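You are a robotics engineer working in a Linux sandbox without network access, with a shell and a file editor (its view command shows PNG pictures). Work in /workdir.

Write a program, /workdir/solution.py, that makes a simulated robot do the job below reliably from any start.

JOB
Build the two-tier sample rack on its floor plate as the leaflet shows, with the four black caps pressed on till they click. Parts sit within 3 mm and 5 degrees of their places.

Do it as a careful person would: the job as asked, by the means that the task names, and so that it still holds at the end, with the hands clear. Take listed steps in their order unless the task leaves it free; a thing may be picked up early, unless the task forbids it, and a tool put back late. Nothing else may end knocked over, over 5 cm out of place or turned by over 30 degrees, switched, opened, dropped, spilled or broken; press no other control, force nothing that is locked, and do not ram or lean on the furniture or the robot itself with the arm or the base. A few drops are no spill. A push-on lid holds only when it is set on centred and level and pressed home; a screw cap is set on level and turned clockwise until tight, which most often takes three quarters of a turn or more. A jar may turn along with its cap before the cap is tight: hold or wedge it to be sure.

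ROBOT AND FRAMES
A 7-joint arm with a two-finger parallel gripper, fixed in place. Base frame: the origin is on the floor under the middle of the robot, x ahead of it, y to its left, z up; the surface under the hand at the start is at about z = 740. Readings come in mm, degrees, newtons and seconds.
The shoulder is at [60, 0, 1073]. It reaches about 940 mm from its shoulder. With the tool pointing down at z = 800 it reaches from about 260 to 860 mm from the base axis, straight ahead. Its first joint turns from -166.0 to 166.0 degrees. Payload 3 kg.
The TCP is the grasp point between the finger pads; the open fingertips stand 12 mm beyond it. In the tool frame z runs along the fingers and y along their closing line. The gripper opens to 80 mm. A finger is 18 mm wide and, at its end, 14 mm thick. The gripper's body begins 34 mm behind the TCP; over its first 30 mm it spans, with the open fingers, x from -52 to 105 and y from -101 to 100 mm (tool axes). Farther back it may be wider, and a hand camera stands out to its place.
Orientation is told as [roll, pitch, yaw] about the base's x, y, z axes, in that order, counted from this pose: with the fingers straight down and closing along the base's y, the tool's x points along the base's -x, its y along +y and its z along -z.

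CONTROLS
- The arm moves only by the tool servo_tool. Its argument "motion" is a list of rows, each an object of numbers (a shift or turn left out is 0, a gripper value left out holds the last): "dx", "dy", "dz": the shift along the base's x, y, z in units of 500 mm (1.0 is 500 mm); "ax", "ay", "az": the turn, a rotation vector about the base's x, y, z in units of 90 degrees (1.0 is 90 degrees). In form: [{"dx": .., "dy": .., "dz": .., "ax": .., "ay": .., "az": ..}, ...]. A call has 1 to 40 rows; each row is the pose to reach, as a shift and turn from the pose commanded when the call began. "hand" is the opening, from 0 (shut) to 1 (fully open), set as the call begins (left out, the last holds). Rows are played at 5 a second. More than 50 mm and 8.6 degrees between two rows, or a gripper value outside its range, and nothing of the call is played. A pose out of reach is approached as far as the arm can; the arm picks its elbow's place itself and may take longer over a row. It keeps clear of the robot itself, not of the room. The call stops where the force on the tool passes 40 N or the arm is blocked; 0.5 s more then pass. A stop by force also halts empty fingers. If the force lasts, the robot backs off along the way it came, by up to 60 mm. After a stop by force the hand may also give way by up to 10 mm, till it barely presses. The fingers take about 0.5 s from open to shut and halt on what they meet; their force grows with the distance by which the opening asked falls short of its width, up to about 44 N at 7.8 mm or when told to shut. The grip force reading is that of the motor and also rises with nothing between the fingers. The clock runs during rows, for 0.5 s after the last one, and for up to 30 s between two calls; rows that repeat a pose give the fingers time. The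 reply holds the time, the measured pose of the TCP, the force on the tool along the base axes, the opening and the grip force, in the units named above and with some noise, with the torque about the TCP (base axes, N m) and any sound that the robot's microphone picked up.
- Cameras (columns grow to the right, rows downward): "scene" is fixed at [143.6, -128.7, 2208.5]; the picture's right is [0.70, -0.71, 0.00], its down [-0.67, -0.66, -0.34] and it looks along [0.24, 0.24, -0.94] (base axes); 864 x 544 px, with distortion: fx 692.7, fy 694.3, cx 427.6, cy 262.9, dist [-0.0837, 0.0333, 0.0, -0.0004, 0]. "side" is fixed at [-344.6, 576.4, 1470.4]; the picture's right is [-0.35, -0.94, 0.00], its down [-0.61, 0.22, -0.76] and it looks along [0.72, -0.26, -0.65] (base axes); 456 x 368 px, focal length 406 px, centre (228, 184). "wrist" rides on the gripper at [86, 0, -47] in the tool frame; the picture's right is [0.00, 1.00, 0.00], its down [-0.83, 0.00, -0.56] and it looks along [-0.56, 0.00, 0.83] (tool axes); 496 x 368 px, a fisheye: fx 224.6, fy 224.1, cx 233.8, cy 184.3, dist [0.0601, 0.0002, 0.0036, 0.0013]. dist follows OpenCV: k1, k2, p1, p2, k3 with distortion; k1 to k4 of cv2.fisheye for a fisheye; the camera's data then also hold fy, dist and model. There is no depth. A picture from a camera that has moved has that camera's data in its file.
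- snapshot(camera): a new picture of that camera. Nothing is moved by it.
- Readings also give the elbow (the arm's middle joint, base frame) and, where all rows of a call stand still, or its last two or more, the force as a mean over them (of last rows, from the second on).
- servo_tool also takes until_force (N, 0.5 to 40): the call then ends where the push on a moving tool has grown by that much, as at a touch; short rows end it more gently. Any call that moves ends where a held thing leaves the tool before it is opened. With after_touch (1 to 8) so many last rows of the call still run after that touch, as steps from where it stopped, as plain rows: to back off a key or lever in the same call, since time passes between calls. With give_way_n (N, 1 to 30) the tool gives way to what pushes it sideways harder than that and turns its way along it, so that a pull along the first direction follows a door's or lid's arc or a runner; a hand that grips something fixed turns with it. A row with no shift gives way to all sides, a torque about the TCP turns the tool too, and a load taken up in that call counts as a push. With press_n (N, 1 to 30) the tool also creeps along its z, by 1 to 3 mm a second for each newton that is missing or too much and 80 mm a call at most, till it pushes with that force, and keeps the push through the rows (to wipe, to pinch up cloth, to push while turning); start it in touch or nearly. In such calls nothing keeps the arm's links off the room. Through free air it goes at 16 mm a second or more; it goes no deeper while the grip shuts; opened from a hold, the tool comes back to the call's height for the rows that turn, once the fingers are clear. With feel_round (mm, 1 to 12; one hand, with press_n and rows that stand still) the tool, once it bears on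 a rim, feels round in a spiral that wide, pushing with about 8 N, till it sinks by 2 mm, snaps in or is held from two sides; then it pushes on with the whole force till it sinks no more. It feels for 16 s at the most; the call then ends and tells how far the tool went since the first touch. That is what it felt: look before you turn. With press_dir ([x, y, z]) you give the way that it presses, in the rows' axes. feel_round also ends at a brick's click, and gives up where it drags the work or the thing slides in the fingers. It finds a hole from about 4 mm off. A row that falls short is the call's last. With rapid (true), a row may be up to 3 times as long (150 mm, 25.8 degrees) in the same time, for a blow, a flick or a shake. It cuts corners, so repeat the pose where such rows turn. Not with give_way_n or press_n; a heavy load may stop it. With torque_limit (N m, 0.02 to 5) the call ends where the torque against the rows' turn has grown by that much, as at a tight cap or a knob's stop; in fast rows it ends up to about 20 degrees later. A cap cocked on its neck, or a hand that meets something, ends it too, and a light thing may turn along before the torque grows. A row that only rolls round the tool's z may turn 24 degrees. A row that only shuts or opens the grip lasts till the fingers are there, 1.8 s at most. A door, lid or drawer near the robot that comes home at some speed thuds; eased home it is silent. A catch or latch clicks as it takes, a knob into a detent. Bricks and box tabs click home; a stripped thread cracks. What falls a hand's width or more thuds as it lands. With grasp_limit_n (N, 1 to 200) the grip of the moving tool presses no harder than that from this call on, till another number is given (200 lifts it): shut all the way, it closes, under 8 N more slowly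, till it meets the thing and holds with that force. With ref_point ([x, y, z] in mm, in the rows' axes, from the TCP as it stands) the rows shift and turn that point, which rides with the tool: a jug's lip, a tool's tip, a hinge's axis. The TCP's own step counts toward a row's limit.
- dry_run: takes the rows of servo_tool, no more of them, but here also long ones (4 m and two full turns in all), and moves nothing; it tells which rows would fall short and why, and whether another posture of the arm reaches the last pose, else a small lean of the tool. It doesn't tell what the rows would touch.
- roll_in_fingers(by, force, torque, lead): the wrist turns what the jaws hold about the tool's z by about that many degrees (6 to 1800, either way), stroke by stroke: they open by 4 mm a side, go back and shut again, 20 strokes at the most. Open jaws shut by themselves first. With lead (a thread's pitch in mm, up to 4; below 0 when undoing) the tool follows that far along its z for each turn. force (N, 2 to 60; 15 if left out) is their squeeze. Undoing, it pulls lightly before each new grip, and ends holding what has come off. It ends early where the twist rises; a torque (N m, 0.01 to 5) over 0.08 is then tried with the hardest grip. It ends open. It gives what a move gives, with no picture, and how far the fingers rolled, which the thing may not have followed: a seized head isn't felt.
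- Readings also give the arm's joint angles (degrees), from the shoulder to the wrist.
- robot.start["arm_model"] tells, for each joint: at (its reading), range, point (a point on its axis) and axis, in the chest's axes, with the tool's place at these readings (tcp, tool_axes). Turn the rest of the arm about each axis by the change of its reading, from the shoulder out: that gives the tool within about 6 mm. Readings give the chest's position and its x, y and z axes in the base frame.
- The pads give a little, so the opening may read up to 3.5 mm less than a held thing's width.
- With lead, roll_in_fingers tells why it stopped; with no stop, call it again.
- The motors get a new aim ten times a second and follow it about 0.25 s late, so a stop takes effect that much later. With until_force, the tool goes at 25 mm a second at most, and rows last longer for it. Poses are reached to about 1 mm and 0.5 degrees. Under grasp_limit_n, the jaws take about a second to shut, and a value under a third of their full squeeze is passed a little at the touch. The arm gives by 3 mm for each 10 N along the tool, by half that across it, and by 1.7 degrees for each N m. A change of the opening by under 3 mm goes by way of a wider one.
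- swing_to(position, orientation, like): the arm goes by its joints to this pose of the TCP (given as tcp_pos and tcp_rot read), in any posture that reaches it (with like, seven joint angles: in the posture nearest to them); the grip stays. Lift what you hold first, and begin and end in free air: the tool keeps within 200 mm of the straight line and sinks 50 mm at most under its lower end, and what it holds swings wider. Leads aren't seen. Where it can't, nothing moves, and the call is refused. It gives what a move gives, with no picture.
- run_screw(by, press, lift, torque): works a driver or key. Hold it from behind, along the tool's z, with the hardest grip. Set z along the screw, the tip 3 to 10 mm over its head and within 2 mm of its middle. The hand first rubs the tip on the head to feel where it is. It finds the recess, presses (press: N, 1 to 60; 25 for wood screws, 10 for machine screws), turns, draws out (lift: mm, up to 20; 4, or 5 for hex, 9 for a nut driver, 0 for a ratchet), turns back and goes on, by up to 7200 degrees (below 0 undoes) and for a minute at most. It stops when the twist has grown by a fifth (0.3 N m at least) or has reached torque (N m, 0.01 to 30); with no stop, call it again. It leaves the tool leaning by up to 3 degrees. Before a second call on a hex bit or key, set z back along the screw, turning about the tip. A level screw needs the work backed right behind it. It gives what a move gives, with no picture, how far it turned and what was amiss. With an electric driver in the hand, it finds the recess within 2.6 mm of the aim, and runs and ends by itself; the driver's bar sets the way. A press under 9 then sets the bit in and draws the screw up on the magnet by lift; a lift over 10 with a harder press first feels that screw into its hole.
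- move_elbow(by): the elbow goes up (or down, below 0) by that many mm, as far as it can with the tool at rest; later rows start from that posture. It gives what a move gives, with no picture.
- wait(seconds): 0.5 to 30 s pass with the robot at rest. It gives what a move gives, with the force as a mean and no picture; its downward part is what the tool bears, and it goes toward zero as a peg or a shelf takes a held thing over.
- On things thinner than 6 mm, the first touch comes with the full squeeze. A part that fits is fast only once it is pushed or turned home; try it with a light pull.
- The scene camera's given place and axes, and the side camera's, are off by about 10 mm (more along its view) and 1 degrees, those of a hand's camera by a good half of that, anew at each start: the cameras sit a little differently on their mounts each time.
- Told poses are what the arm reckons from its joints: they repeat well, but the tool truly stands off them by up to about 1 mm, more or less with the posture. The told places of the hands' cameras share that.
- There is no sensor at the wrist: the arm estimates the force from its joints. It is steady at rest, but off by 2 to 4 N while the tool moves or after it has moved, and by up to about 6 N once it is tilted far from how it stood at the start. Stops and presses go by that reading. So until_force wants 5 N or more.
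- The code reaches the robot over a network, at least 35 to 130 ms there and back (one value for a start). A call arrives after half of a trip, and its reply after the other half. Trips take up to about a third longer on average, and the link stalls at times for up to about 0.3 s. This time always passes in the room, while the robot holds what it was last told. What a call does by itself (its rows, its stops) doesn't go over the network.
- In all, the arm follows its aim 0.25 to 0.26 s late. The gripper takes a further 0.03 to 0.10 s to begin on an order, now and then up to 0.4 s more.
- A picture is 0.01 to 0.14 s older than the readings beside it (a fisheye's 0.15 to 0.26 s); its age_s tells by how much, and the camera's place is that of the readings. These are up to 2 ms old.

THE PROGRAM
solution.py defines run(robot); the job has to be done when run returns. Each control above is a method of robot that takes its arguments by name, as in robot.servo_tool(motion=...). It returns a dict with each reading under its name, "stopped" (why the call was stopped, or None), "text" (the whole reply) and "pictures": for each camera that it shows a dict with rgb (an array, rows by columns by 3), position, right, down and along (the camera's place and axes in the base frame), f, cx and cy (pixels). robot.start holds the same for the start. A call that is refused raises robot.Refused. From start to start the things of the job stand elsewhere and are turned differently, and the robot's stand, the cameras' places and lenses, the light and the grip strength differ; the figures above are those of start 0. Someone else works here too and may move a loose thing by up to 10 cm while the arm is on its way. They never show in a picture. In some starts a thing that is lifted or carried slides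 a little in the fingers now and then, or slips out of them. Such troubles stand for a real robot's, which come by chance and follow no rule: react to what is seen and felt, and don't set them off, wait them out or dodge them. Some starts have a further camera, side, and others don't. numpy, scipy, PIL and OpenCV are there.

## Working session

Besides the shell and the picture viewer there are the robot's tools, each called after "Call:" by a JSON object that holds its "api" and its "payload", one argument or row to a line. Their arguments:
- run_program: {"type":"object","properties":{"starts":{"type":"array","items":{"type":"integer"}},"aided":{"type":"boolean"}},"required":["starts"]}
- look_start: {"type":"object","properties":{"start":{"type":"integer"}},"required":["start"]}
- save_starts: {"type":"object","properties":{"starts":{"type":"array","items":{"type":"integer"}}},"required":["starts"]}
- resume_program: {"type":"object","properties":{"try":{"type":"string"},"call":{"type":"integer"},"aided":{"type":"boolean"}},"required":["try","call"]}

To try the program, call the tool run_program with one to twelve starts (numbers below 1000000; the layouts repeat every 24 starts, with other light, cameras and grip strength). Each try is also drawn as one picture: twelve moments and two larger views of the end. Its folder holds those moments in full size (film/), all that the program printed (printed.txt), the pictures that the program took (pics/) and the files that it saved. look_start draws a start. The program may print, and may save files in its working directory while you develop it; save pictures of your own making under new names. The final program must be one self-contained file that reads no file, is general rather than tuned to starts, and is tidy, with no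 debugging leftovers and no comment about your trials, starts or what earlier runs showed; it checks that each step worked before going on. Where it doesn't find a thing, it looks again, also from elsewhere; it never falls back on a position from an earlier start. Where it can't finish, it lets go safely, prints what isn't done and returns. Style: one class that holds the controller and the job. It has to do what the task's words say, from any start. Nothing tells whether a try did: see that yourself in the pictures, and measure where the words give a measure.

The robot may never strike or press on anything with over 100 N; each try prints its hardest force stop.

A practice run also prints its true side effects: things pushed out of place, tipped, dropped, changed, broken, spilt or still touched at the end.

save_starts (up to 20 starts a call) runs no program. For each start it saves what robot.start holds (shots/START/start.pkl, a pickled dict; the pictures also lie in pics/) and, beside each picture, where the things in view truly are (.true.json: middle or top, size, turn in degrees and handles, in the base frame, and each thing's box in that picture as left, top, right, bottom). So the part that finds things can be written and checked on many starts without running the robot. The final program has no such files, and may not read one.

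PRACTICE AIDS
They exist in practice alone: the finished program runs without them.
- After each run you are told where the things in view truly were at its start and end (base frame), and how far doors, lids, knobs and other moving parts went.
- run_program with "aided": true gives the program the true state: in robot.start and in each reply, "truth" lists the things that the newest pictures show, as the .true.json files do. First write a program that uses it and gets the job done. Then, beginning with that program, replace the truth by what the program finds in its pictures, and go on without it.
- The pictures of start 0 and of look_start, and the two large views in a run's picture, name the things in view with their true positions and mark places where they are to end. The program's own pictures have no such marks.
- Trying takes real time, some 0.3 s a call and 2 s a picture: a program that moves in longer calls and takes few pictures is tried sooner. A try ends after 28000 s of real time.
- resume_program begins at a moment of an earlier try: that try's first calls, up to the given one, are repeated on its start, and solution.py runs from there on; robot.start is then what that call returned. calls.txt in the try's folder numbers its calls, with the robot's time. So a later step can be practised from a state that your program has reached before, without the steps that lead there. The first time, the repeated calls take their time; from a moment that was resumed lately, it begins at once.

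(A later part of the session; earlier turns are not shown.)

```bash
cd /workdir; ls -la --time-style=full-iso runs/033_start58 runs/033_start58/pics | head -40; for d in runs/033_start*; do echo $d $(stat -c '%y' $d/log.txt) $(stat -c '%y' $d/solution.py); done; free -m; cat src/i_dev.py; cat dev.py
```

```text
runs/033_start58:
total 1460
drwxr-xr-x  4 agent agent    4096 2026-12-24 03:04:12.839494279 +0000 .
drwxr-xr-x 92 agent agent    4096 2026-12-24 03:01:44.455488856 +0000 ..
-rw-r--r--  1 agent agent     683 1970-01-01 00:00:00.000000000 +0000 calls.txt
drwxr-xr-x  2 agent agent    4096 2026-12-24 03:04:12.715494275 +0000 film
-rw-r--r--  1 agent agent 1354434 1970-01-01 00:00:00.000000000 +0000 film.png
-rw-r--r--  1 agent agent     378 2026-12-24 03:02:34.483490684 +0000 log.txt
drwxr-xr-x  2 agent agent    4096 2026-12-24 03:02:31.832260426 +0000 pics
-rw-r--r--  1 agent agent       0 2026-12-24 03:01:44.743488867 +0000 printed.txt
-rw-r--r--  1 agent agent  111220 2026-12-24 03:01:44.404496613 +0000 solution.py

runs/033_start58/pics:
total 5688
drwxr-xr-x 2 agent agent   4096 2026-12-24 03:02:31.832260426 +0000 .
drwxr-xr-x 4 agent agent   4096 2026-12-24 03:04:12.839494279 +0000 ..
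-rw-r--r-- 1 agent agent    271 1970-01-01 00:00:00.000000000 +0000 000_scene.json
-rw-r--r-- 1 agent agent 751656 1970-01-01 00:00:00.000000000 +0000 000_scene.png
-rw-r--r-- 1 agent agent    194 1970-01-01 00:00:00.000000000 +0000 000_side.json
-rw-r--r-- 1 agent agent 287308 1970-01-01 00:00:00.000000000 +0000 000_side.png
-rw-r--r-- 1 agent agent    270 1970-01-01 00:00:00.000000000 +0000 000_wrist.json
-rw-r--r-- 1 agent agent 273862 1970-01-01 00:00:00.000000000 +0000 000_wrist.png
-rw-r--r-- 1 agent agent    270 1970-01-01 00:00:00.000000000 +0000 002_wrist.json
-rw-r--r-- 1 agent agent 270221 1970-01-01 00:00:00.000000000 +0000 002_wrist.png
-rw-r--r-- 1 agent agent    269 1970-01-01 00:00:00.000000000 +0000 005_wrist.json
-rw-r--r-- 1 agent agent 272394 1970-01-01 00:00:00.000000000 +0000 005_wrist.png
-rw-r--r-- 1 agent agent    274 1970-01-01 00:00:00.000000000 +0000 008_wrist.json
-rw-r--r-- 1 agent agent 279434 1970-01-01 00:00:00.000000000 +0000 008_wrist.png
-rw-r--r-- 1 agent agent    271 1970-01-01 00:00:00.000000000 +0000 011_wrist.json
-rw-r--r-- 1 agent agent 283789 1970-01-01 00:00:00.000000000 +0000 011_wrist.png
-rw-r--r-- 1 agent agent    274 1970-01-01 00:00:00.000000000 +0000 014_wrist.json
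-rw-r--r-- 1 agent agent 258332 1970-01-01 00:00:00.000000000 +0000 014_wrist.png
-rw-r--r-- 1 agent agent    272 1970-01-01 00:00:00.000000000 +0000 017_wrist.json
-rw-r--r-- 1 agent agent 257239 1970-01-01 00:00:00.000000000 +0000 017_wrist.png
-rw-r--r-- 1 agent agent    273 1970-01-01 00:00:00.000000000 +0000 019_wrist.json
-rw-r--r-- 1 agent agent 264628 1970-01-01 00:00:00.000000000 +0000 019_wrist.png
-rw-r--r-- 1 agent agent    272 1970-01-01 00:00:00.000000000 +0000 022_wrist.json
-rw-r--r-- 1 agent agent 290025 1970-01-01 00:00:00.000000000 +0000 022_wrist.png
-rw-r--r-- 1 agent agent    272 1970-01-01 00:00:00.000000000 +0000 025_wrist.json
-rw-r--r-- 1 agent agent 290857 1970-01-01 00:00:00.000000000 +0000 025_wrist.png
runs/033_start49 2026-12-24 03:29:41.279550143 +0000 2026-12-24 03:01:44.462453190 +0000
runs/033_start50 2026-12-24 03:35:22.787562624 +0000 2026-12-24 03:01:25.844822200 +0000
runs/033_start51 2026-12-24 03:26:32.867543256 +0000 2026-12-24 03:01:23.413200064 +0000
runs/033_start52 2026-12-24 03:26:41.239543562 +0000 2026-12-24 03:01:43.318513218 +0000
runs/033_start54 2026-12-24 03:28:59.527548617 +0000 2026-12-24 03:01:25.671059200 +0000
runs/033_start55 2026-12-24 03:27:04.511544413 +0000 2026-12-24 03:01:25.654189201 +0000
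runs/033_start57 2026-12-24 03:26:33.911543294 +0000 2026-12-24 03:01:42.441020890 +0000
runs/033_start58 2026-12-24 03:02:34.483490684 +0000 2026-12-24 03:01:44.404496613 +0000
               total        used        free      shared  buff/cache   available
Mem:            3984         361        3386          13         473        3623
Swap:              0           0           0
import pickle, sys, traceback  # DEV
LOG = open('log.txt', 'w') if 'dev' not in sys.modules else sys.stdout  # DEV
RECORD = []  # DEV
DEV = SimpleNamespace(drop=0.0, lean=45, at=(0.15, 1.0), rng=None, last=None, mode='', kinds=KIT, most=99, until=99, limit=5000)  # DEV
def dev_setup(): pass  # DEV
def dev_reading(self):  # DEV
    usual = ('time', 'tcp_', 'contact_', 'torque', 'width', 'finger_', 'joint', 'elbow', 'chest', 'mean', 'truth')  # DEV
    for line in self.reading['text'].split('\n'):  # DEV
        if 'heard' in line or not line.startswith(usual) and 'changed by as much' not in line: self.log('  >>', line[:230], self.reading['tcp_pos'], self.reading['width'])  # DEV
def dev_picture(self, picture, shot):  # DEV
    if 'heard' in shot.get('text', ''): self.log('  >> in shot', shot['text'][:200])  # DEV
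    RECORD.append(dict(picture={**picture, 'rgb': cv2.imencode('.png', picture['rgb'])[1]}, mount=self.mount, tool=self.tool, width=self.reading['width'], time=self.reading['time'], bench=self.bench, clutter=self.clutter, tone=self.lens.bench, held=[t is self.held for t in self.things], things=[(t.kind, t.pose, t.place) for t in self.things], truth=shot.get('truth'), more=[(t.latches, list(t.caps)) for t in self.things]))  # DEV
    print('#%d' % (len(RECORD) - 1), end=' ', file=LOG)  # DEV
def dev_drop(self, way):  # DEV
    DEV.rng = DEV.rng or np.random.default_rng(int(abs(self.mount[0, 3]) * 1e4) + int(self.robot.start['pictures']['wrist']['rgb'].sum()))  # DEV
    if not self.held or self.held.kind not in DEV.kinds or DEV.last == len(self.open_places()) or DEV.most <= 0 or norm(way[-1][:2, 3] - self.plate.pose[:2, 3]) > 150: return  # DEV
    DEV.last = len(self.open_places())  # DEV
    if DEV.rng.random() > DEV.drop: return  # DEV
    DEV.most -= 1  # DEV
    way = spaced(self.tool, way, 10); k = int(DEV.rng.uniform(*DEV.at) * len(way))  # DEV
    self.move(way[:max(k, 1)], rest=0); self.log('INJECTED DROP', self.held.kind, apply(inverse(self.plate.pose), self.tool[:3, 3]))  # DEV
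    leans = [nudge(self.tool, np.r_[0, 0, 65, unit(DEV.rng.normal(size=2)) * DEV.lean, 0], self.tool[:3, 3]) for _ in range(30)]  # DEV
    self.move([shift(0, 0, 65) @ self.tool] + [p for p in leans if strain(p) < 2.2][:1], rest=0)  # DEV
    self.servo([(0, 0, 0, 0, 0, 0)] * 2, hand=float(self.grip_width + 25) / 80); self.set_hand(0)  # DEV
def dev_save(): pickle.dump(RECORD, open('record.pkl', 'wb'))  # DEV
import glob,pickle,time,sys
for f in sorted(glob.glob('/workdir/src/*.py')): exec(compile(open(f).read(),f,'exec'))
from mont import mont
np.set_printoptions(suppress=True,precision=2,linewidth=170)
def toolpose(r):
    T=shift(*r['tcp_pos']);T[:3,:3]=Rotation.from_euler('xyz',r['tcp_rot'],degrees=True).as_matrix()@np.diag([-1.,1,-1]);return T
KIND={'rack floor plate':'plate','end frame':'frame','rack beam':'beam','deck bar':'bar','guard bollard':'bollard'}
def tpose(t):
    k=KIND[t['name']];return k,shift(*t['centre'][:2],t['foot_top_z'][0])@turn(0,0,t['yaw'])@shift(*-SHAPES[k].middle[:2])
def load(s):
    S=pickle.load(open(f'/workdir/runs/005_start{s}/shots.pkl','rb'))
    lens=make_lens(S[1][1]['pictures']['wrist']);V=[];lens.bench=bench_tone([a[1]['pictures']['wrist']['rgb'] for a in S[1:17]])
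    for tag,r,l in S[1:]:
        p=r['pictures']['wrist'];C=camera_pose(p)
        v=make_view(p,lens,C,clear_of_hand(lens,inverse(toolpose(l))@C,80,14));v.tag=tag;v.raw=p['rgb'];v.f=getattr(classify,'f',None);v.tool=toolpose(l);v.told=C;V.append(v)
    return S,V
def draw(v,bodies,k=2,match=True):
    im=cv2.resize(np.clip(v.rgb[:,:,::-1]*(0.6+0.4*v.valid[...,None]),0,255).astype(np.uint8),None,fx=k,fy=k,interpolation=cv2.INTER_CUBIC)
    for i,(s,p) in enumerate(bodies):
        l=match_edges(v,s,p,bodies[:i]+bodies[i+1:],2)
        for q,t,o in zip(l.pixels,l.trust,l.offset):
            cv2.circle(im,tuple(np.round(((q+.5)*k-.5)*8).astype(int)),6,(0,255,0) if t>.5 and abs(o)<1.2 else (255,0,255),-1,cv2.LINE_AA,3)
    return im
STARTS=[28,29,30,31,32,33,35,36,39,40,43,46]
def loadc(s):
    S,V=load(s);c,P=pickle.load(open('/workdir/cal.pkl','rb'))[s]
    for v in V: v.pose=v.told@c
    return S,V,P
def grid_on(im,ur,vr,k,st):
    o=im.copy()
    us=range(int(np.ceil(ur[0]/st))*st,int(ur[1]),st);vs=range(int(np.ceil(vr[0]/st))*st,int(vr[1]),st)
    for a in us: x=int(round((a-ur[0])*k));cv2.line(o,(x,0),(x,im.shape[0]),(0,255,0),1)
    for a in vs: y=int(round((vr[1]-a)*k));cv2.line(o,(0,y),(im.shape[1],y),(0,255,0),1)
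    im=cv2.addWeighted(im,.75,o,.25,0)
    for a in us: cv2.putText(im,str(a),(int((a-ur[0])*k)-8,12),0,.35,(255,255,255),1)
    for a in vs: cv2.putText(im,str(a),(0,int((vr[1]-a)*k)+3),0,.35,(255,255,255),1)
    return im
def ortho(VT,fn,ur,vr,k,st,g=1):
    U,W=np.meshgrid(np.arange(ur[0],ur[1],1/k),np.arange(vr[1],vr[0],-1/k))
    P=np.stack([np.broadcast_to(a,U.shape) for a in fn(U,W)],-1).reshape(-1,3);acc=0;n=1e-6
    for v,T in VT:
        px=project(v,apply(T,P));w=sample(v.valid,px)[:,None];acc=acc+sample(getattr(v,"raw",v.rgb).astype(np.float32),px)*w;n=n+w
    return grid_on((255*(acc/n/255)**g).reshape(*U.shape,3)[:,:,::-1].astype(np.uint8).copy(),ur,vr,k,st)
def pad(ims,ax):
    m=max(i.shape[1-ax] for i in ims)
    return np.concatenate([np.pad(i,((0,m-i.shape[0]) if ax else (0,4),(0,4) if ax else (0,m-i.shape[1]),(0,0))) for i in ims],ax)

PAL=np.array([(60,130,60),(255,0,0),(0,80,255),(0,230,230),(90,0,90),(255,150,255),(200,160,0),(255,255,255),(20,70,130)],float)
def seg(v): return (np.clip(np.tensordot(v.colours,PAL,(0,0))/np.maximum(1,v.colours.sum(0))[...,None],0,255)*(0.4+0.6*v.valid[...,None])).astype(np.uint8)

def rec(run): return pickle.load(open(glob.glob(f'/workdir/runs/{run}/record.pkl')[-1],'rb'))
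def rview(r,margin=3):
    p={**r['picture'],'rgb':cv2.imdecode(r['picture']['rgb'],1)};lens=make_lens(p);lens.bench=r['tone'];C=camera_pose(p)@r['mount']
    v=make_view(p,lens,C,clear_of_hand(lens,inverse(r['tool'])@C,r['width'],margin));v.raw=p['rgb'];v.tool=r['tool'];v.B=[(SHAPES[k],p) for k,p,_ in r['things']];return v

def state(run,i):
    r=rec(run)[i];b=RackBuilder.__new__(RackBuilder);b.things=[];b.lost=[make_thing(k,np.eye(4)) for k in Counter(KIT).elements()];b.tried=[];b.held=None;b.rounds=0;b.reading={'time':r['time']}
    b.bench,b.clutter,b.mount=r['bench'],r['clutter'],r['mount']
    for n,(k,p,place) in enumerate(r['things']):
        t=b.add(k,p);t.place=place
        if r.get('more'): t.latches,t.caps=r['more'][n]
        for _ in t.caps: b.lost=all_but(b.lost,[l for l in b.lost if l.kind=='cap'][:1])
        if k in('plate','holder'): setattr(b,k,t)
    return b
def nearest(b,x,y,kind=None): return min((t for t in b.things if kind in(None,t.kind)),key=lambda t:norm(middle_of(t)[:2]-(x,y)))
```

```bash
cd /workdir; sed -n 275,570p src/h_job.py
```

```text
        if len(views) == 1 or quality < SURE[thing.kind]: self.log('refit', thing.kind, thing.place, pose[:3, 3], 'by', pose_gap(thing.kind, pose, thing.pose), 'q', quality)  # DEV
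        if quality < 0.85 * SURE[thing.kind]:
            return False
        if thing.place is None:
            thing.pose = pose
        return pose_gap(thing.kind, pose, thing.pose) < SEEN_HOME

    def refit_rack(self, views, guess=np.eye(4), reaches=(8, 4, 2)):
        """Updates the pose of the plate and of all that is built on it. False where the views don't show it."""
        rack = [self.plate] + self.built()
        bodies = [(SHAPES[kind], guess @ pose) for thing in rack for kind, pose in members(thing)]
        move, quality = fit_group(views, bodies, LEVEL, self.bodies(*rack), reaches, np.eye(3), bodies[0][1][:3, 3])
        self.log('rack by', apply(move @ guess, self.plate.pose[:3, 3]) - self.plate.pose[:3, 3], heading((move @ guess)[:3, 0]), 'q', quality)  # DEV
        if quality > SURE['plate']:
            for thing in rack:
                thing.pose = move @ guess @ thing.pose
        return quality > SURE['plate']

    def review(self, views, things, spot):
        """Checks these parts, and the rack if it is near, against views of a spot, and looks there for missing parts.

        A part of the rack counts as there while its colour is. Only a bar can be shifted short of falling out.
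        """
        if norm(spot[:2] - self.plate.pose[:2, 3]) < 240 and not self.refit_rack(views):
            rough = find_board(views, 'plate', self.plate.pose[:3, 3], 320)
            rough = rough @ turn(0, 0, 180 * (rough[:3, 0] @ self.plate.pose[:3, 0] < 0))
            self.refit_rack(views, rough @ inverse(self.plate.pose), (14, 10, 6, 4, 2))
        there = [thing for thing in things
                 if thing.place is not None and presence(views, thing.kind, thing.pose, self.bodies(thing)) > -0.1]
        fast = [thing for thing in there if thing.kind != 'bar' or is_covered('bar', thing.pose, self.bodies(thing))]
        unseen = [thing for thing in all_but(things, fast) if not self.refit(views, thing)]
        self.forget(*unseen)
        self.find_missing(views, spot, 300, 280)
        for thing in all_but(there, self.things):
            if not overlaps(thing.kind, thing.pose, self.bodies()):
                self.things, self.lost = self.things + [thing], all_but(self.lost, [thing])

    def look_around(self, spot):
        """Looks anew at all that lies round a spot."""
        def near(things):
            return [thing for thing in things if norm((middle_of(thing) - spot)[:2]) < 200]

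        spot, turned = np.r_[spot[:2], np.clip(spot[2], BENCH_Z + 10, BENCH_Z + 140)], 22 * self.next_round()
        stations = [(-85, 62, 280), (0, 80, 260), (0, 55, 280), (85, 62, 280), (165, 70, 270)]
        views = self.look_at(spot, [(side + turned, slope, reach) for side, slope, reach in stations])
        self.review(views, near(self.loose() + self.built()), spot)
        for thing in near(self.loose()):
            thing.seen_closely = True

    def search(self, spot):
        """Looks for the parts that are missing: round this spot, and then all over the bench."""
        if self.missing():
            self.look_around(spot)
        if self.missing():
            self.find_missing(self.overview(self.plate.pose[:3, 3]), self.plate.pose[:3, 3], 720, 148)

    def comb_bench(self, kind):
        """Looks closely at one patch of the bench after another till a part of this kind turns up."""
        middle = self.plate.pose[:3, 3]
        spots = apply(self.plate.pose, box(range(-520, 521, 260), range(-260, 261, 260), [0]))
        for spot in sorted(spots[inside_by(self.bench, spots) > 0], key=lambda spot: norm(spot - middle)):
            count = self.missing()[kind]
            self.look_around(spot)
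            if self.missing()[kind] < count:
                return
        self.patience -= PATIENCE / 3
        raise RuntimeError(f'no further {kind} is to be found')

    # ------------------------------------------------------------ handling

    def approach(self, thing, tool, opening):
        """Brings the hand over a part and looks that it still lies there. Gives the tool's pose at the part."""
        on_part, over = inverse(thing.pose) @ tool, into_reach(tool @ shift(0, 0, -HOVER), 190)
        trusted, thing.seen_closely = thing.seen_closely, False
        self.focus = middle_of(thing)
        self.tried.append(tool)
        self.hover(over, -tool[:3, 2], hand=float(opening / 80))
        if not is_near(self.tool, over, 25, 5) and not self.move([over], 5, until_force=10):
            raise RuntimeError(f'the hand met something over a {thing.kind}')
        views = [self.look()]
        if not (self.refit(views, thing) if thing.place is None else self.refit_rack(views)) and not trusted:
            raise RuntimeError(f'a {thing.kind} is not where it was')
        if hand_room(thing.pose @ on_part, opening, obstacles(self.bodies(thing))) < 0.5:
            raise RuntimeError(f'there is no room beside a {thing.kind}')
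        return thing.pose @ on_part

    def pick(self, thing, plan):
        self.log('PICK', thing.kind, 'tilt', tilt(thing.pose), polar(plan.tool), 'grasp', plan.grasp.pose[:3, 3], 'open', plan.opening, 'cost', plan.cost)  # DEV
        tool = self.approach(thing, plan.tool, plan.opening)
        way = [into_reach(tool @ shift(0, 0, -RUN_IN), 178, 717), tool @ shift(0, 0, -25), tool]
        if not self.move(way, 5, until_force=10) or not is_near(self.tool, tool, 3, 2):
            raise RuntimeError(f'the fingers did not get round a {thing.kind}')
        self.set_hand(0)
        self.log('width', self.reading['width'], 'off', apply(inverse(tool), self.tool[:3, 3]), self.reading['contact_force'])  # DEV
        if not -3.5 < self.reading['width'] - plan.grasp.width < 2:
            self.set_hand(plan.opening)
            self.forget(thing)
            raise RuntimeError(f'the fingers missed a {thing.kind}')
        self.held, self.grasp, self.grip_width = thing, plan.grasp, self.reading['width']
        self.in_hand = shift(*apply(inverse(self.tool), tool[:3, 3]) * (1, 0, 1)) @ inverse(plan.grasp.pose)
        self.tried.append(plan.end @ plan.grasp.pose)
        self.lift(thing)

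    def lift(self, thing):
        """Lifts the part in the hand. A beam leaves the rack sideways, as its ends would catch under the caps."""
        in_pockets = thing.kind == 'beam' and thing.place is not None
        thing.place, self.clicked = None, False
        if in_pockets:
            self.move([shift(0, 0, POCKET_PLAY) @ self.tool], 5)
            self.move([shift(*20 * unit((middle_of(thing) - self.rack_middle())[:2])) @ self.tool], 5)
        if not self.move([shift(0, 0, 25) @ self.tool], 8, 0):
            raise RuntimeError(f'a {thing.kind} is caught')

    def holding_at(self, pose, height=0.0):
        """The tool pose that holds the part this high over a pose."""
        return shift(0, 0, height) @ pose @ inverse(self.in_hand)

    def easiest(self, base, places):
        """Those places, given on this base, to which the arm can bring the held part; the easiest first."""
        tools = np.array([self.holding_at(base @ place) for place in places])
        costs, twists = pose_costs(tools, ())
        costs += abs(twists - posture(self.tool).twist) / 400 + tilt(np.array(places)) / 15
        return [places[number] for number in np.argsort(costs) if costs[number] < np.inf]

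    def can_let_go(self, pose):
        """Whether the hand has room to open when it holds the part in this pose."""
        return hand_room(self.holding_at(pose), self.grip_width + RELEASE, obstacles(self.bodies(self.held))) > 2

    def height_over(self, pose):
        return self.held.pose[2, 3] - pose[2, 3]

    def refit_held(self, view):
        """Updates the pose of the part in the fingers, in which it may have sunk and, if it is long, tipped."""
        def fit_from(pitch):
            return fit([view], SHAPES[self.held.kind], self.tool @ turn(0, pitch) @ self.in_hand, slack,
                       self.bodies(self.held), (12, 12, 8, 5, 3, 2), self.tool[:3, :3], self.tool[:3, 3])

        long = self.held.kind in ('frame', 'beam')
        slack, pitches = (0.05, 0.3, 3, 0.05, 3 if long else 0.05, 0.3), [0]
        if long and not self.grasp.exact:
            slack, pitches = (2, 1, 2, 1, 3, 1), [0, -12, 12]
        pose, quality = max(map(fit_from, pitches), key=lambda result: result[1])
        change = inverse(self.tool) @ pose @ inverse(self.in_hand)  # DEV
        self.log('in hand by', change[:3, 3], turn_between(np.eye(4), change), 'q', quality)  # DEV
        if quality > 0.3:
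            self.held.pose, self.in_hand = pose, inverse(self.tool) @ pose

    def let_go(self):
        """Takes the push off the part, opens the fingers a little and draws them back."""
        if self.reading['contact_force'][2] > 6:
            self.servo([(0, 0, min(3, 0.3 * (self.reading['contact_force'][2] - 4)), 0, 0, 0)])
        thing, self.held = self.held, None
        self.set_hand(self.grip_width + RELEASE)
        self.move([self.tool @ shift(0, 0, -30), into_reach(self.tool @ shift(0, 0, -70), 190)], 15)
        return thing

    def set_down(self, pose):
        """Sets the held part on the bench, feels that it has left the fingers, and looks how it has come to rest."""
        self.hover(self.holding_at(pose, 40))
        self.refit_held(self.look(2))
        self.move([self.holding_at(pose, 30), self.holding_at(pose, 9)], 5, 0, until_force=8)
        self.move([self.holding_at(pose, -4)], 1.5, 0, until_force=6)
        height = self.height_over(pose)
        self.log('set down at', height, self.reading['contact_force'], 'tilt', tilt(pose), polar(self.tool))  # DEV
        self.held.pose = settled(self.held.kind, pose)
        self.in_hand = inverse(self.tool) @ self.held.pose
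        thing = self.let_go()
        self.set_hand(0)
        if self.reading['width'] > self.grip_width - 4:
            self.held = thing
            raise RuntimeError(f'a {thing.kind} clings to a finger')
        if tilt(pose) > 20 or height > FELT_HOME or not self.refit([self.look()], thing):
            self.look_around(middle_of(thing))

    def line_up(self, host, place):
        """Holds the part exactly over a place on the plate or on a loose frame. Gives the last view of it."""
        for _ in range(3):
            view, before = self.look(2), self.tool
            self.refit_held(view)
            if not (self.refit_rack([view]) if host is self.plate else self.refit([view], host) or host.seen_closely):
                raise RuntimeError(f'a {host.kind} is not where it was')
            self.move([self.holding_at(host.pose @ place, CLEAR[self.held.kind])], 10)
            if is_near(self.tool, before, 2.5, 1.5):
                break
        return view

    def enter(self, host, place, depth=-5.0):
        """Lowers the held part into its guides, to this height over home, and gives the view that it was aimed by.

        On the rack, a part that sticks is pushed a little harder, and from the second go on it feels for its guides.
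        """
        def sticks():
            return host is self.plate and FELT_HOME < self.height_over(target) < ENTRY[kind]

        kind, heights = self.held.kind, []
        self.travel(self.holding_at(host.pose @ place, CLEAR[kind]))
        self.focus = middle_of(self.held)
        for again in (False, True, True):
            view, target = self.line_up(host, place), host.pose @ place
            if self.move([self.holding_at(target, ENTRY[kind])], 5, until_force=8):
                self.move([self.holding_at(target, depth)], 2, 0, until_force=9 if host is self.plate else 5)
            self.log('seat', (inverse(target) @ self.held.pose)[:3, 3], self.reading['contact_force'])  # DEV
            if sticks() and kind != 'beam':
                self.move([self.holding_at(target, depth)], 2, 0, until_force=11)
                self.log('pushed', (inverse(target) @ self.held.pose)[:3, 3], self.reading['contact_force'])  # DEV
            if sticks() and again:
                self.servo(STILL, press_n=12, feel_round=4, press_dir=[0, 0, -1])
                self.log('felt', (inverse(target) @ self.held.pose)[:3, 3], self.reading['contact_force'])  # DEV
            heights.append(self.height_over(target))
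            if heights[-1] < max(FELT_HOME if again else SEEN_HOME, depth + 3) or self.clicked:
                return view
            self.move([shift(0, 0, CLEAR[kind] - heights[-1]) @ self.tool], 8)
        if kind in ('cap', 'bollard') and min(heights) > SPIGOT_HEIGHT - 3:
            self.in_hand = self.in_hand @ shift(*2 * SHAPES[kind].middle) @ turn(0, 180)
            raise RuntimeError(f'a {kind} seems to be upside down')
        raise RuntimeError(f'a {kind} did not go home')

    def centre(self, place, view):
        """Shifts the seated part within the play of its guides, going by the plate alone, so that errors don't add up."""
        plate, quality = fit([view], SHAPES['plate'], self.plate.pose, LEVEL, self.bodies(self.plate), (4, 2))
        error = (plate @ place - self.held.pose)[:2, 3]
        self.log('centre', error, 'q', quality)  # DEV
        if quality > 1.3 * SURE['plate'] and norm(error) < SEEN_HOME:
            self.move([shift(*unit(error) * min(norm(error), 2), 0.5) @ self.tool])
            self.log('centred', (plate @ place - self.held.pose)[:3, 3], self.reading['contact_force'])  # DEV

    def insert(self, place):
        """Sets the held part into a place on the plate, and looks that it sits there."""
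        kind, view = self.held.kind, self.enter(self.plate, place)
        if kind not in ('bollard', 'cap'):
            self.centre(place, view)
        thing = self.let_go()
        self.set_hand(80)
        view = self.look()
        self.refit_rack([view])
        target = self.plate.pose @ place
        thing.pose, quality = fit([view], SHAPES[kind], target, (1, 1, 0.01, 0.005, 0.005, 1), self.bodies(thing),
                                  (5, 3, 2))
        self.log('PLACED', kind, (inverse(target) @ thing.pose)[:3, 3], turn_between(np.eye(4), inverse(target) @ thing.pose), 'q', quality)  # DEV
        if kind == 'cap':
            thing.pose = target
        elif quality < 0.8 * SURE[kind] or pose_gap(kind, thing.pose, target) > SEEN_HOME:
            self.forget(thing)
            raise RuntimeError(f'a {kind} is not seen in its place')

    def press_cap(self, cap):
        """Presses a cap home with the tips of the shut fingers. It has to have clicked by then."""
        tool = min((pose @ shift(0, 0, CAP_HEIGHT + 13.5) @ DOWN for pose in like_poses('cap', cap.pose)),
                   key=lambda pose: strain(pose) + abs(posture(pose).twist - posture(self.tool).twist) / 90)
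        self.focus = middle_of(cap)
        self.travel(self.raised(tool), hand=0.0)
        if self.move([shift(0, 0, 6) @ tool], 5, 0, until_force=8):
            self.move([shift(0, 0, -3) @ tool], 2, 0, until_force=6)
        if self.tool[2, 3] < tool[2, 3] + FELT_HOME:
            self.servo(STILL * 4, press_n=CAP_PRESS, press_dir=[0, 0, -1])
        height = self.tool[2, 3] - tool[2, 3]
        self.log('cap pressed', height, self.reading['contact_force'], 'clicked', self.clicked)  # DEV
        self.move([shift(0, 0, 40) @ tool], 8, 0)
        if self.clicked:
            self.join(min(self.built(), key=lambda thing: gap_between(cap, thing)), cap)
            self.clicked = False
        elif abs(height) > 2:
            self.forget(cap)
            raise RuntimeError('a cap is not felt in its place')
        else:
            for thing in self.built():
                thing.latches = bool(thing.caps) or None
            raise RuntimeError('a cap did not click')

    def feel_latch(self, frame, place):
        """Slips the held cap onto a loose frame's spigot, too lightly to click, and gives how far over home it rests.

        The frame's top rail serves as the gauge for that height.
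        """
        self.travel(self.holding_at(frame.pose @ place, CLEAR['cap']))
        self.focus = middle_of(frame)
        self.line_up(frame, place)
        rail = frame.pose @ on_rail(place)
        self.move([self.holding_at(rail, CLEAR['cap']), self.holding_at(rail, 9)], 12)
        self.move([self.holding_at(rail, -4)], 1, 0, until_force=5)
        self.servo([(0, 0, -1.5, 0, 0, 0)] * 2)
        home = self.tool[2, 3] + TIER - RAIL_TOP
        self.log('rail', self.height_over(rail), self.reading['contact_force'])  # DEV
        self.in_hand = inverse(self.tool) @ shift(0, 0, -self.height_over(rail)) @ self.held.pose
        self.move([self.holding_at(rail, CLEAR['cap'])], 12, 0)
        self.enter(frame, place, 7.0)
        self.move([shift(0, 0, home + 3 - self.tool[2, 3]) @ self.tool], 1)
        aim = self.tool[2, 3]
        while self.tool[2, 3] - aim < 1.7 and aim > home - 3 and not self.clicked:
            self.servo([(0, 0, -0.5, 0, 0, 0)] * 2)
            aim -= 0.5
            self.log('  aim', aim - home, self.tool[2, 3] - home, self.reading['contact_force'])  # DEV
        return self.tool[2, 3] - home

    def try_cap_on(self, frame):
        """Finds out with the held cap whether a frame latches it, if the hand has room there."""
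```

```bash
cd /workdir; cat src/f_find.py
```

```text
# ---------------------------------------------------------------- finding things

CELL = 4.0
# The support from which a thing counts as seen.
SURE = {'plate': 0.43, 'frame': 0.55, 'beam': 0.6, 'bar': 0.6, 'bollard': 0.36, 'cap': 0.58}


def ground_grid(centre, radius, z):
    """The points of a level square grid, by x and y."""
    offsets = np.arange(-radius, radius + 1, CELL)
    x, y = np.meshgrid(centre[0] + offsets, centre[1] + offsets, indexing='ij')
    return np.dstack([x, y, np.full_like(x, z)])


def colour_sums(views, points, colours):
    """For each point, the number of views that show it, and the sum of each colour's match there."""
    sums = np.zeros((len(colours) + 1, points[..., 0].size), np.float32)
    for view in views:
        pixels = project(view, points.reshape(-1, 3))
        for total, image in zip(sums, [view.valid] + [view.colours[colour] * view.valid for colour in colours]):
            total += sample(image, pixels)
    return sums.reshape((-1,) + points.shape[:-1])


def find_board(views, kind, centre, radius):
    """The rough pose of the patch of bench that looks most like the plate, the holder or the leaflet's foot."""
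    shape = SHAPES[kind]
    half_x, half_y, top = shape.corners[:8].max(0)
    x, y, _ = np.moveaxis(ground_grid((0, 0), 240, 0), -1, 0)
    inner, outer = ((abs(x) < half_x + rim) & (abs(y) < half_y + rim) for rim in (0, 20))
    if kind == 'leaflet':
        inner, outer, top = inner & (y > 0) & (y < 30), outer & (abs(y) < 30), 0
    kernel = (inner / inner.sum() - 0.9 * outer / outer.sum()).astype(np.float32)
    grid = ground_grid(centre, radius, BENCH_Z + top)
    seen, own, bench = colour_sums(views, grid, [shape.colours[0], BENCH])
    evidence = (own - bench) / (own + bench + 0.2 * seen + 0.3)
    middle, best = (len(grid) - 1) / 2, (-np.inf, None)
    for yaw in range(0, 360, 3):
        turned = cv2.warpAffine(evidence, cv2.getRotationMatrix2D((middle, middle), -yaw, 1), evidence.shape)
        _, score, _, (column, row) = cv2.minMaxLoc(cv2.filter2D(turned, -1, kernel, borderType=cv2.BORDER_CONSTANT))
        if score > best[0]:
            best = score, turn(0, 0, yaw) @ shift((row - middle) * CELL, (column - middle) * CELL)
    return shift(*grid.mean((0, 1))[:2], BENCH_Z) @ best[1]


def label_forward(views, plate):
    """The plate's pose, turned so that its label lies where the views show it."""
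    def whiteness(pose):
        return colour_sums(views, apply(pose, box(range(-50, 51, 5), (-76, -71, -66), [PLATE_TOP])), [WHITE])[1].sum()
    return max(plate, plate @ turn(0, 0, 180), key=whiteness)


def find_bench(views, centre):
    """The corners of the bench top."""
    grid = ground_grid(centre, 800, BENCH_Z)
    seen, bench = colour_sums(views, grid, [BENCH])
    labels, _ = ndimage.label(ndimage.binary_opening(bench > np.maximum(1.5, 0.5 * seen), iterations=2))
    top = grid[labels == np.bincount(labels.ravel())[1:].argmax() + 1]
    return cv2.boxPoints(cv2.minAreaRect(top[:, :2].astype(np.float32)))


def find_clutter(views, bench, bodies):
    """Points of the bench that are covered by something other than these bodies."""
    grid = ground_grid(bench.mean(0), 760, BENCH_Z + 2)
    seen, bare = colour_sums(views, grid, [BENCH])
    points = grid[ndimage.binary_opening((bare < 0.15 * seen + 0.1) & (inside_by(bench, grid) > 15), iterations=2)]
    for shape, pose in bodies:
        points = points[distance(shape, apply(inverse(pose), points)) > 25]
    return points


def inside_by(corners, points):
    """How far points lie inside the rectangle with these corners."""
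    sides = corners[[1, 3]] - corners[0]
    return (norm(sides) / 2 - abs((points[..., :2] - corners.mean(0)) @ unit(sides).T)).min(-1)


def carve(views, centre, radius, height, bench):
    """A grid over the bench that tells for each colour how sure the views are that a cell is filled with it."""
    ground = ground_grid(centre, radius, BENCH_Z + CELL / 2)
    size = ground.shape[:2] + (int(height / CELL),)
    within = (inside_by(bench, ground) > 8) & (norm((ground - SHOULDER)[..., :2]) < 990)
    cells = np.argwhere(np.broadcast_to(within[..., None], size))
    empty = np.zeros(len(cells), np.float32)
    for view in views:
        empty += colour_sums([view], ground[0, 0] + cells * CELL, [BENCH])[1]
        cells, empty = cells[empty < 1.5 + 0.2 * len(views)], empty[empty < 1.5 + 0.2 * len(views)]
    colours = [BLUE, ORANGE, YELLOW, GREY, BLACK, WHITE]
    seen, *sums = colour_sums(views, ground[0, 0] + cells * CELL, colours)
    filled = {}
    for colour, own in zip(colours, sums):
        hidden = np.minimum(sum(total for total in sums[:4] if total is not own), seen - own)
        filled[colour] = np.full(size, -0.5, np.float32)
        filled[colour][tuple(cells.T)] = np.maximum((2 * own + hidden - seen) / (seen - 0.7 * hidden + 0.7), -0.5)
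    return SimpleNamespace(origin=ground[0, 0], filled=filled, floor=np.zeros(size[:2]))


@lru_cache(maxsize=None)
def probes(kind, colours):
    """Points well spread through those pieces of a part that show its main colour, and points just outside the part."""
    shape, random = SHAPES[kind], np.random.default_rng(0)
    inner = []
    for number in np.flatnonzero(np.equal(colours, min(colours))):
        edge = shape.points[shape.piece == number]
        inner.append(edge[random.integers(len(edge), size=(len(edge), 2))].mean(1) * 0.9 + edge.mean(0) * 0.1)
    outer = random.uniform(shape.corners.min(0) - 10, shape.corners.max(0) + 10, (6000, 3))
    spread = []
    for points, count in ((np.vstack(inner), 72), (outer[abs(distance(shape, outer) - 8) < 2], 48)):
        chosen, gaps = [], norm(points - points.mean(0))
        for _ in range(count):
            chosen.append(points[gaps.argmax()])
            gaps = np.minimum(gaps, norm(points - chosen[-1]))
        spread.append(np.array(chosen))
    return spread


def guess_poses(space, kind, count, askew):
    """The poses, all unlike, in which a part best matches the filled cells of its colour."""
    shape = SHAPES[kind]
    filled, floor, height = space.filled[shape.colours[0]], space.floor, shape.corners[:, 2].max() + 8
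    if askew:
        floor, height = ndimage.maximum_filter(floor, int(2 * shape.radius / CELL)), shape.radius + 8
    seeds = np.argwhere(filled > 0.25)
    seeds = seeds[seeds[:, 2] * CELL < floor[seeds[:, 0], seeds[:, 1]] + height]
    if askew:
        seeds = seeds[np.argsort(-filled[tuple(seeds.T)])[:3000]]
    else:
        seeds = seeds[np.random.default_rng(0).permutation(len(seeds))[:9000]]
    strides = np.array(filled.strides) // filled.itemsize

    def values(places, points):
        offsets = np.round(points / CELL).astype(int)
        levels = np.clip(places[:, 2:] + offsets[:, 2], 0, filled.shape[2] - 1)
        return filled.take((places[:, :2] @ strides[:2])[:, None] + offsets[:, :2] @ strides[:2] + levels, mode='clip')

    def match(places, pose, points):
        around = values(places, apply(pose, halo[:points * 2 // 3]))
        return values(places, apply(pose, core[:points])).mean(1) - 0.7 * np.maximum(around, 0).mean(1)

    guesses = []
    for rest in (ASKEW if askew else RESTS)[kind]:
        core, halo = probes(kind, tuple(paint(shape, rest)))
        thick = core[distance(shape, core) <= np.percentile(distance(shape, core), 30) + 0.5]
        anchored = rest @ shift(*-thick[norm(thick - shape.middle).argmin()])
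        foot = (seeds[:, 2] + 0.5) * CELL + apply(anchored, shape.corners)[:, 2].min()
        borne = (foot > -CELL) & (foot < floor[seeds[:, 0], seeds[:, 1]] + 2 * CELL)
        hanging = 0.004 * np.clip(foot[borne], 0, 25)
        for yaw in range(0, 360, 12 if askew and kind != 'beam' else 6):
            pose = turn(0, 0, yaw) @ anchored
            best = np.argsort(hanging - match(seeds[borne], pose, 14))[:60 if askew else 400]
            places = seeds[borne][best]
            scores = match(places, pose, len(core)) - hanging[best]
            places, scores = places[np.argsort(-scores)], -np.sort(-scores)
            apart = np.sort(np.unique(places[:, :2] // 8 @ strides[:2], return_index=True)[1])
            guesses += [(scores[i], shift(*space.origin + places[i] * CELL) @ pose)
                        for i in apart[:count] if scores[i] > 0.08]
    guesses.sort(key=lambda guess: -guess[0])
    return unlike_poses(kind, [pose for _, pose in guesses[:4000]], count, askew)


def unlike_poses(kind, poses, count, askew):
    """The first of the poses that differ from each other, a few on each of up to count spots."""
    chosen, spots = [], 0
    middle, most, least_gap = SHAPES[kind].middle, 1 + askew + (kind == 'frame'), 15 if askew else 25
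    for pose in poses:
        near = [other for other in chosen if norm(apply(pose, middle) - apply(other, middle)) < 40]
        alike = [other for other in near if abs(tilt(pose) - tilt(other)) < 45]
        if (near or spots < count) and len(alike) < most:
            if all(pose_gap(kind, pose, other) > least_gap for other in alike):
                chosen.append(pose)
                spots += not near
    return chosen


def like_poses(kind, pose):
    """All poses in which a part is the same as in this one."""
    step = {'beam': 180, 'bar': 180, 'cap': 90, 'bollard': 15}.get(kind, 360)
    return [pose @ turn(0, 0, angle) for angle in range(0, 360, step)]


def pose_gap(kind, one, other):
    """How far the farthest corner of a part has to go from one pose to the other."""
    corners = SHAPES[kind].corners * ((0, 0, 1) if kind == 'bollard' else 1)
    return min(norm(apply(pose, corners) - apply(other, corners)).max() for pose in like_poses(kind, one)[:4])


def gap_below(kind, pose, others):
    """How far a part is from the nearest thing that could bear it."""
    points = apply(pose, SHAPES[kind].points)
    gaps = [distance(shape, apply(inverse(at), points)).min() for shape, at in others]
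    return min(gaps + [points[:, 2].min() - BENCH_Z])


def ground_below(point, bodies):
    """How high over the bench that surface is which lies under a point."""
    return max(0.0, point[2] - cast_all(bodies, point, -UP[None])[0][0] - BENCH_Z)


def set_level(kind, pose, height):
    """The nearest pose in which a part lies flat on a surface this high over the bench."""
    shape = SHAPES[kind]
    up = pose[:3, abs(pose[2, :3]).argmax()]
    error = Rotation.align_vectors([(0, 0, np.sign(up[2]))], [up])[0].as_rotvec(degrees=True)
    level = nudge(pose, np.r_[0, 0, 0, error], apply(pose, shape.middle))
    return shift(0, 0, BENCH_Z + height - apply(level, shape.corners)[:, 2].min()) @ level


def settle(views, kind, guess, others, askew):
    """Fits a loose part. Where it may as well lie flat on the bench, the plate or the holder, it is set so."""
    shape = SHAPES[kind]
    middle = apply(guess, shape.middle)
    others = [(s, at) for s, at in others if norm(apply(at, s.middle) - middle) < s.radius + shape.radius + 150]
    lean = (8, 8) if askew or kind == 'frame' else {'beam': (0.1, 3), 'bar': (3, 0.1)}.get(kind, (0.1, 0.1))
    axes = guess[:3, :3] if kind == 'frame' else turn(0, 0, heading(guess[:3, 0]))[:3, :3]
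    pose, quality = fit(views, shape, guess, (8, 8, 4, *lean, 10), others, (6, 4, 3, 2), axes)
    for height in (0, PLATE_TOP, HOLDER_TOP):
        level = set_level(kind, pose, height)
        if pose_gap(kind, pose, level) < 9 and abs(gap_below(kind, level, others)) < 2:
            level, level_quality = fit(views, shape, level, LEVEL, others, (3, 2))
            if level_quality > quality - (0.05 if kind == 'frame' else 0.15):
                return level, max(quality, level_quality)
    return pose, quality


def other_rests(kind, pose):
    """The poses that a part in this pose is most easily mistaken for."""
    shape = SHAPES[kind]
    if kind == 'frame':
        return [pose @ shift(0, 0, z) @ turn(*axis) @ shift(0, 0, -50) for axis in 180 * np.eye(3) for z in (50, 62)]
    foot = apply(pose, shape.corners)[:, 2].min()
    axes = {'beam': [0], 'bar': [1]}.get(kind, [0, 1])
    poses = [pose @ shift(*shape.middle) @ turn(*angle * np.eye(3)[axis]) @ shift(*-shape.middle)
             for axis in axes for angle in (90, 180, 270)]
    poses += [pose @ shift(x) for x in (-24, -12, 12, 24) if kind == 'beam']
    return [shift(0, 0, foot - apply(other, shape.corners)[:, 2].min()) @ other for other in poses]


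def clear_space(space, kind, pose):
    """Empties the cells that a thing which is known accounts for."""
    shape = SHAPES[kind]
    corners = (apply(pose, shape.corners) - space.origin) / CELL
    low = np.maximum(corners.min(0) - 3, 0).astype(int)
    high = np.minimum(corners.max(0) + 4, space.filled[BLUE].shape).astype(int)
    if (high > low).all():
        cells = np.indices(high - low).reshape(3, -1).T + low
        gaps = distance(shape, apply(inverse(pose), space.origin + cells * CELL))
        if kind != 'leaflet':
            np.maximum.at(space.floor, tuple(cells[gaps < 10, :2].T), min(HOLDER_TOP if kind == 'plate' else np.inf,
                                                                         corners[:, 2].max() * CELL))
        for colour, filled in space.filled.items():
            own = tuple(cells[gaps < (7 if colour in shape.colours or kind == 'leaflet' else 1)].T)
            filled[own] = np.minimum(filled[own], -0.1)


@lru_cache(maxsize=None)
def bulk(kind):
    """Points all through a part."""
    shape = SHAPES[kind]
    points = np.random.default_rng(0).uniform(shape.corners.min(0), shape.corners.max(0), (4000, 3))
    return points[distance(shape, points) < -1.5][:200]


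def overlaps(kind, pose, others):
    """Whether a good deal of a part would lie within other bodies."""
    points = apply(pose, bulk(kind))
    return any((distance(shape, apply(inverse(at), points)) < 0).mean() > 0.2 for shape, at in others)


def presence(views, kind, pose, others):
    """How much better the views' colours are explained with a part in this pose than without it, from -1 to 1."""
    points, gains = apply(pose, bulk(kind)), []
    for view in views:
        eye, pixels = view.pose[:3, 3], project(view, points)
        depth, own = cast(SHAPES[kind], pose, eye, unit(points - eye))
        behind, other = cast_all(others, eye, unit(points - eye))
        match = [sample(image, pixels) for image in (*view.colours, view.colours[GREY])]
        gain = np.choose(own, match, mode='clip') - np.choose(other, match, mode='clip')
        gains += list(gain[(depth < behind) & (sample(view.valid, pixels) > 0.99)])
    return sum(gains) / (len(gains) + 120)


def find(views, space, kind, count, others):
    """The poses of up to count parts of a kind, besides the bodies (shape, pose) that are known."""
    def rating(result):
        pose, quality = result
        unlikely = 0.05 * (tilt(pose) > 45) + 0.25 * (tilt(pose) > 135 and kind == 'bollard')
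        unlikely += 0.03 * max(0, abs(gap_below(kind, pose, others)) - 3)
        if kind == 'cap':
            middle = apply(pose, SHAPES[kind].middle)
            unlikely += 0.3 * (middle[2] - BENCH_Z - ground_below(middle, others) > CAP_HEIGHT)
        return quality - unlikely - 0.5 * ramp(presence(views, kind, pose, others), 0.35, 0)

    def best_near(pose, askew):
        starts = [pose] + other_rests(kind, pose)
        result = max((settle(views, kind, start, others, askew) for start in starts), key=rating)
        return result if askew or rating(result) > 0.8 else max(result, best_near(result[0], True), key=rating)

    def rough_fits(cells, askew):
        small = kind == 'cap' and not askew
        guesses = guess_poses(cells, kind, 2 * (count - len(found)) + (8 if small else 3), askew)
        middles = [apply(guess, SHAPES[kind].middle) for guess in guesses if small]
        guesses += [set_level(kind, shift(*middle) @ turn(0, 0, yaw), ground_below(middle, others))
                    for middle in middles for yaw in (0, 30, 60)]
        return sorted((settle(views, kind, guess, others, askew) for guess in guesses), key=rating, reverse=True)

    found, others = [], list(others)
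    for askew, rounds in ((False, 3), (True, 2)):
        untried = deepcopy(space)
        for _ in takewhile(lambda _: len(found) < count, range(rounds)):
            for result in rough_fits(untried, askew):
                if len(found) < count and rating(result) > 0.7 * SURE[kind] and not overlaps(kind, result[0], others):
                    result = best_near(result[0], askew)
                    find.log.append((kind, [round(float(rating(result)), 2)], result[0][:3, 3].round().tolist()))  # DEV
                    if rating(result) > SURE[kind] and not overlaps(kind, result[0], others):
                        found.append(result[0])
                        others.append((SHAPES[kind], result[0]))
                        clear_space(space, kind, result[0])
                        clear_space(untried, kind, result[0])
                elif rating(result) < 0.5 * SURE[kind]:
                    clear_space(untried, kind, result[0])
    return found


find.log = []  # DEV
```

```bash
cd /workdir; cat lg.sh ll.sh; ./lg.sh 033 2>&1 | cut -c1-200 | tail -70
```

```text
#!/bin/bash
# lg.sh RUNPREFIX : the notable lines of each try
for d in runs/$1*; do echo "== $d t=$(sed 's/#[0-9]* //g' $d/log.txt | awk 'NF{t=$1}END{print t}') snaps=$(grep -c 'heard: snap' $d/log.txt) latch=$(grep LATCH $d/log.txt | sed 's/.*LATCH //' | awk '{printf "%s%s ",$1,($2=="True"?"!":"")}') $(tail -1 $d/printed.txt | cut -c1-150)"; grep -E "TROUBLE|>>|felt|aside|DRAG|found|INJECT|missing \{'" $d/log.txt | grep -v "row 1 (row 1\|None None\|heard: snap\|stops so far\|the tool went since\|it sank and\|left the tool\|heard: thud"| sed "s,; the commanded pose is now the measured one,," | sed -E 's/(#[0-9]+ )+(#[0-9]+ )/\2/; s/([0-9]{2})\.[0-9]+/\1/g' | cut -c1-${W:-150} | head -${N:-14}; done
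#!/bin/bash
# ll.sh RUN t0 t1 : log lines in that time span
sed -E 's/(#[0-9]+ )+(#[0-9]+ )/\2/' runs/$1/log.txt | awk -v a=$2 -v b=$3 '{t=($1 ~ /^#/)?$2:$1} t>=a && t<=b' | grep -v "swung\|  aim\|stops so far\|the tool went since\|entry off" | sed "s,; the commanded pose is now the measured one,,; s/out of reach, approached as far as the arm can: //" | sed -E 's/([0-9]{2})\.[0-9]+/\1/g; s/, /,/g' | cut -c1-${W:-140} | head -${N:-60}
== runs/033_start49 t=1122 snaps=4 latch=1.2 -0.1 1.2  The rack is built.
  53 missing {'bollard': 1, 'cap': 1}
#20  101 found bollard [97, 831, 740] 0.0 rack 358
 101 found cap [69, 791, 740] 0.0 rack 350
 163 aside frame None [654, 331, 740] 0.0
 256 aside frame None [-27, 692, 740] 0.0
 279 aside frame None [557, 78, 740] 0.0
 466 aside bar None [653, -43, 740] 0.0
 686 aside cap None [509, 132, 740] 0.0
== runs/033_start50 t=1538 snaps=4 latch=-0.1 1.2 1.3  The rack is built.
  54 found bollard [255, 783, 748] 37 rack 300
#20  101 found bollard [244, 787, 745] 32 rack 304
 101 aside frame None [730, -28, 740] 0.0
 163 aside bollard None [528, 80, 740] 0.0
 189 TROUBLE a bollard slipped out of the fingers 
 208 found bollard [417, 596, 750] 90 rack 96
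 208 aside frame None [147, 502, 740] 0.0
 250 aside bollard None [507, 92, 750] 90
 316 aside bollard None [527, 80, 740] 0.0
 596 aside frame None [-12, 646, 740] 0.0
 643 aside cap None [688, 224, 740] 0.0
 876 TROUBLE the fingers missed a bar 
#87  896 found bar [798, 48, 740] 0.0 rack 394
 976 TROUBLE a frame slipped out of the fingers 
== runs/033_start51 t=1033 snaps=4 latch=1.0 -0.1 0.0  The rack is built.
 832 TROUBLE a cap slipped out of the fingers 
#84  854 found cap [506, 252, 749] 90 rack 252
 854 aside cap None [440, 213, 742] 15
== runs/033_start52 t=1106 snaps=4 latch=0.2 1.3 1.3  The rack is built.
  54 found frame [487, 479, 759] 90 rack 11
 100 found frame [487, 478, 759] 90 rack 11
 100 aside frame None [195, 496, 740] 0.0
 144 DRAG bar [854, 3.7, 771, -19, -30, 150] [775, 4.0, 771, -19, -30, 150]
 255 aside frame None [776, -151, 799] 90
 306 aside frame None [776, -91, 740] 0.0
 334 aside frame None [340, 471, 740] 0.0
 996 TROUBLE the fingers missed a cap 
#113 1014 found cap [239, 619, 740] 0.0 rack 347
== runs/033_start54 t=1120 snaps=4 latch=1.3 -0.1 1.4  The rack is built.
  52 found frame [398, 540, 754] 26 rack 168
#26  141 found frame [398, 540, 753] 27 rack 168
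 141 aside frame None [616, 27, 740] 0.0
 483 TROUBLE the fingers missed a beam 
 511 found beam [377, 203, 740] 0.0 rack 123
 682 aside bar None [687, 10, 740] 0.0
== runs/033_start55 t=1090 snaps=4 latch=1.3 0.1 0.1  The rack is built.
 154 aside frame None [408, -441, 740] 0.0
 181 aside frame None [404, -616, 740] 0.0
 218 aside frame None [718, 272, 740] 0.0
 505 TROUBLE a beam is not seen in its place 
 525 found beam [584, -154, 820] 45 rack 0.0
 525 aside beam None [404, -448, 740] 0.0
1076   >> stopped in row 4: the force on the tool passed its limit at 40 N (the readings are from after the stop) [446, -22, 988] 0.0
== runs/033_start57 t=1098 snaps=4 latch=1.3 1.2  The rack is built.
 141 aside frame None [161, 623, 740] 0.0
 168 aside frame None [760, -70, 740] 0.0
 436 TROUBLE a bar slipped out of the fingers 
 458 found bar [692, 262, 740] 0.0 rack 115
 563 TROUBLE a frame slipped out of the fingers 
#67  582 found frame [157, 764, 740] 0.0 rack 386
 664 TROUBLE a beam slipped out of the fingers 
 685 found beam [274, 342, 740] 0.0 rack 174
 704 TROUBLE a beam slipped out of the fingers 
 724 found beam [371, 393, 740] 0.0 rack 66
 766 aside beam None [87, 687, 740] 0.0
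== runs/033_start58 t=52 snaps=0 latch= 
```

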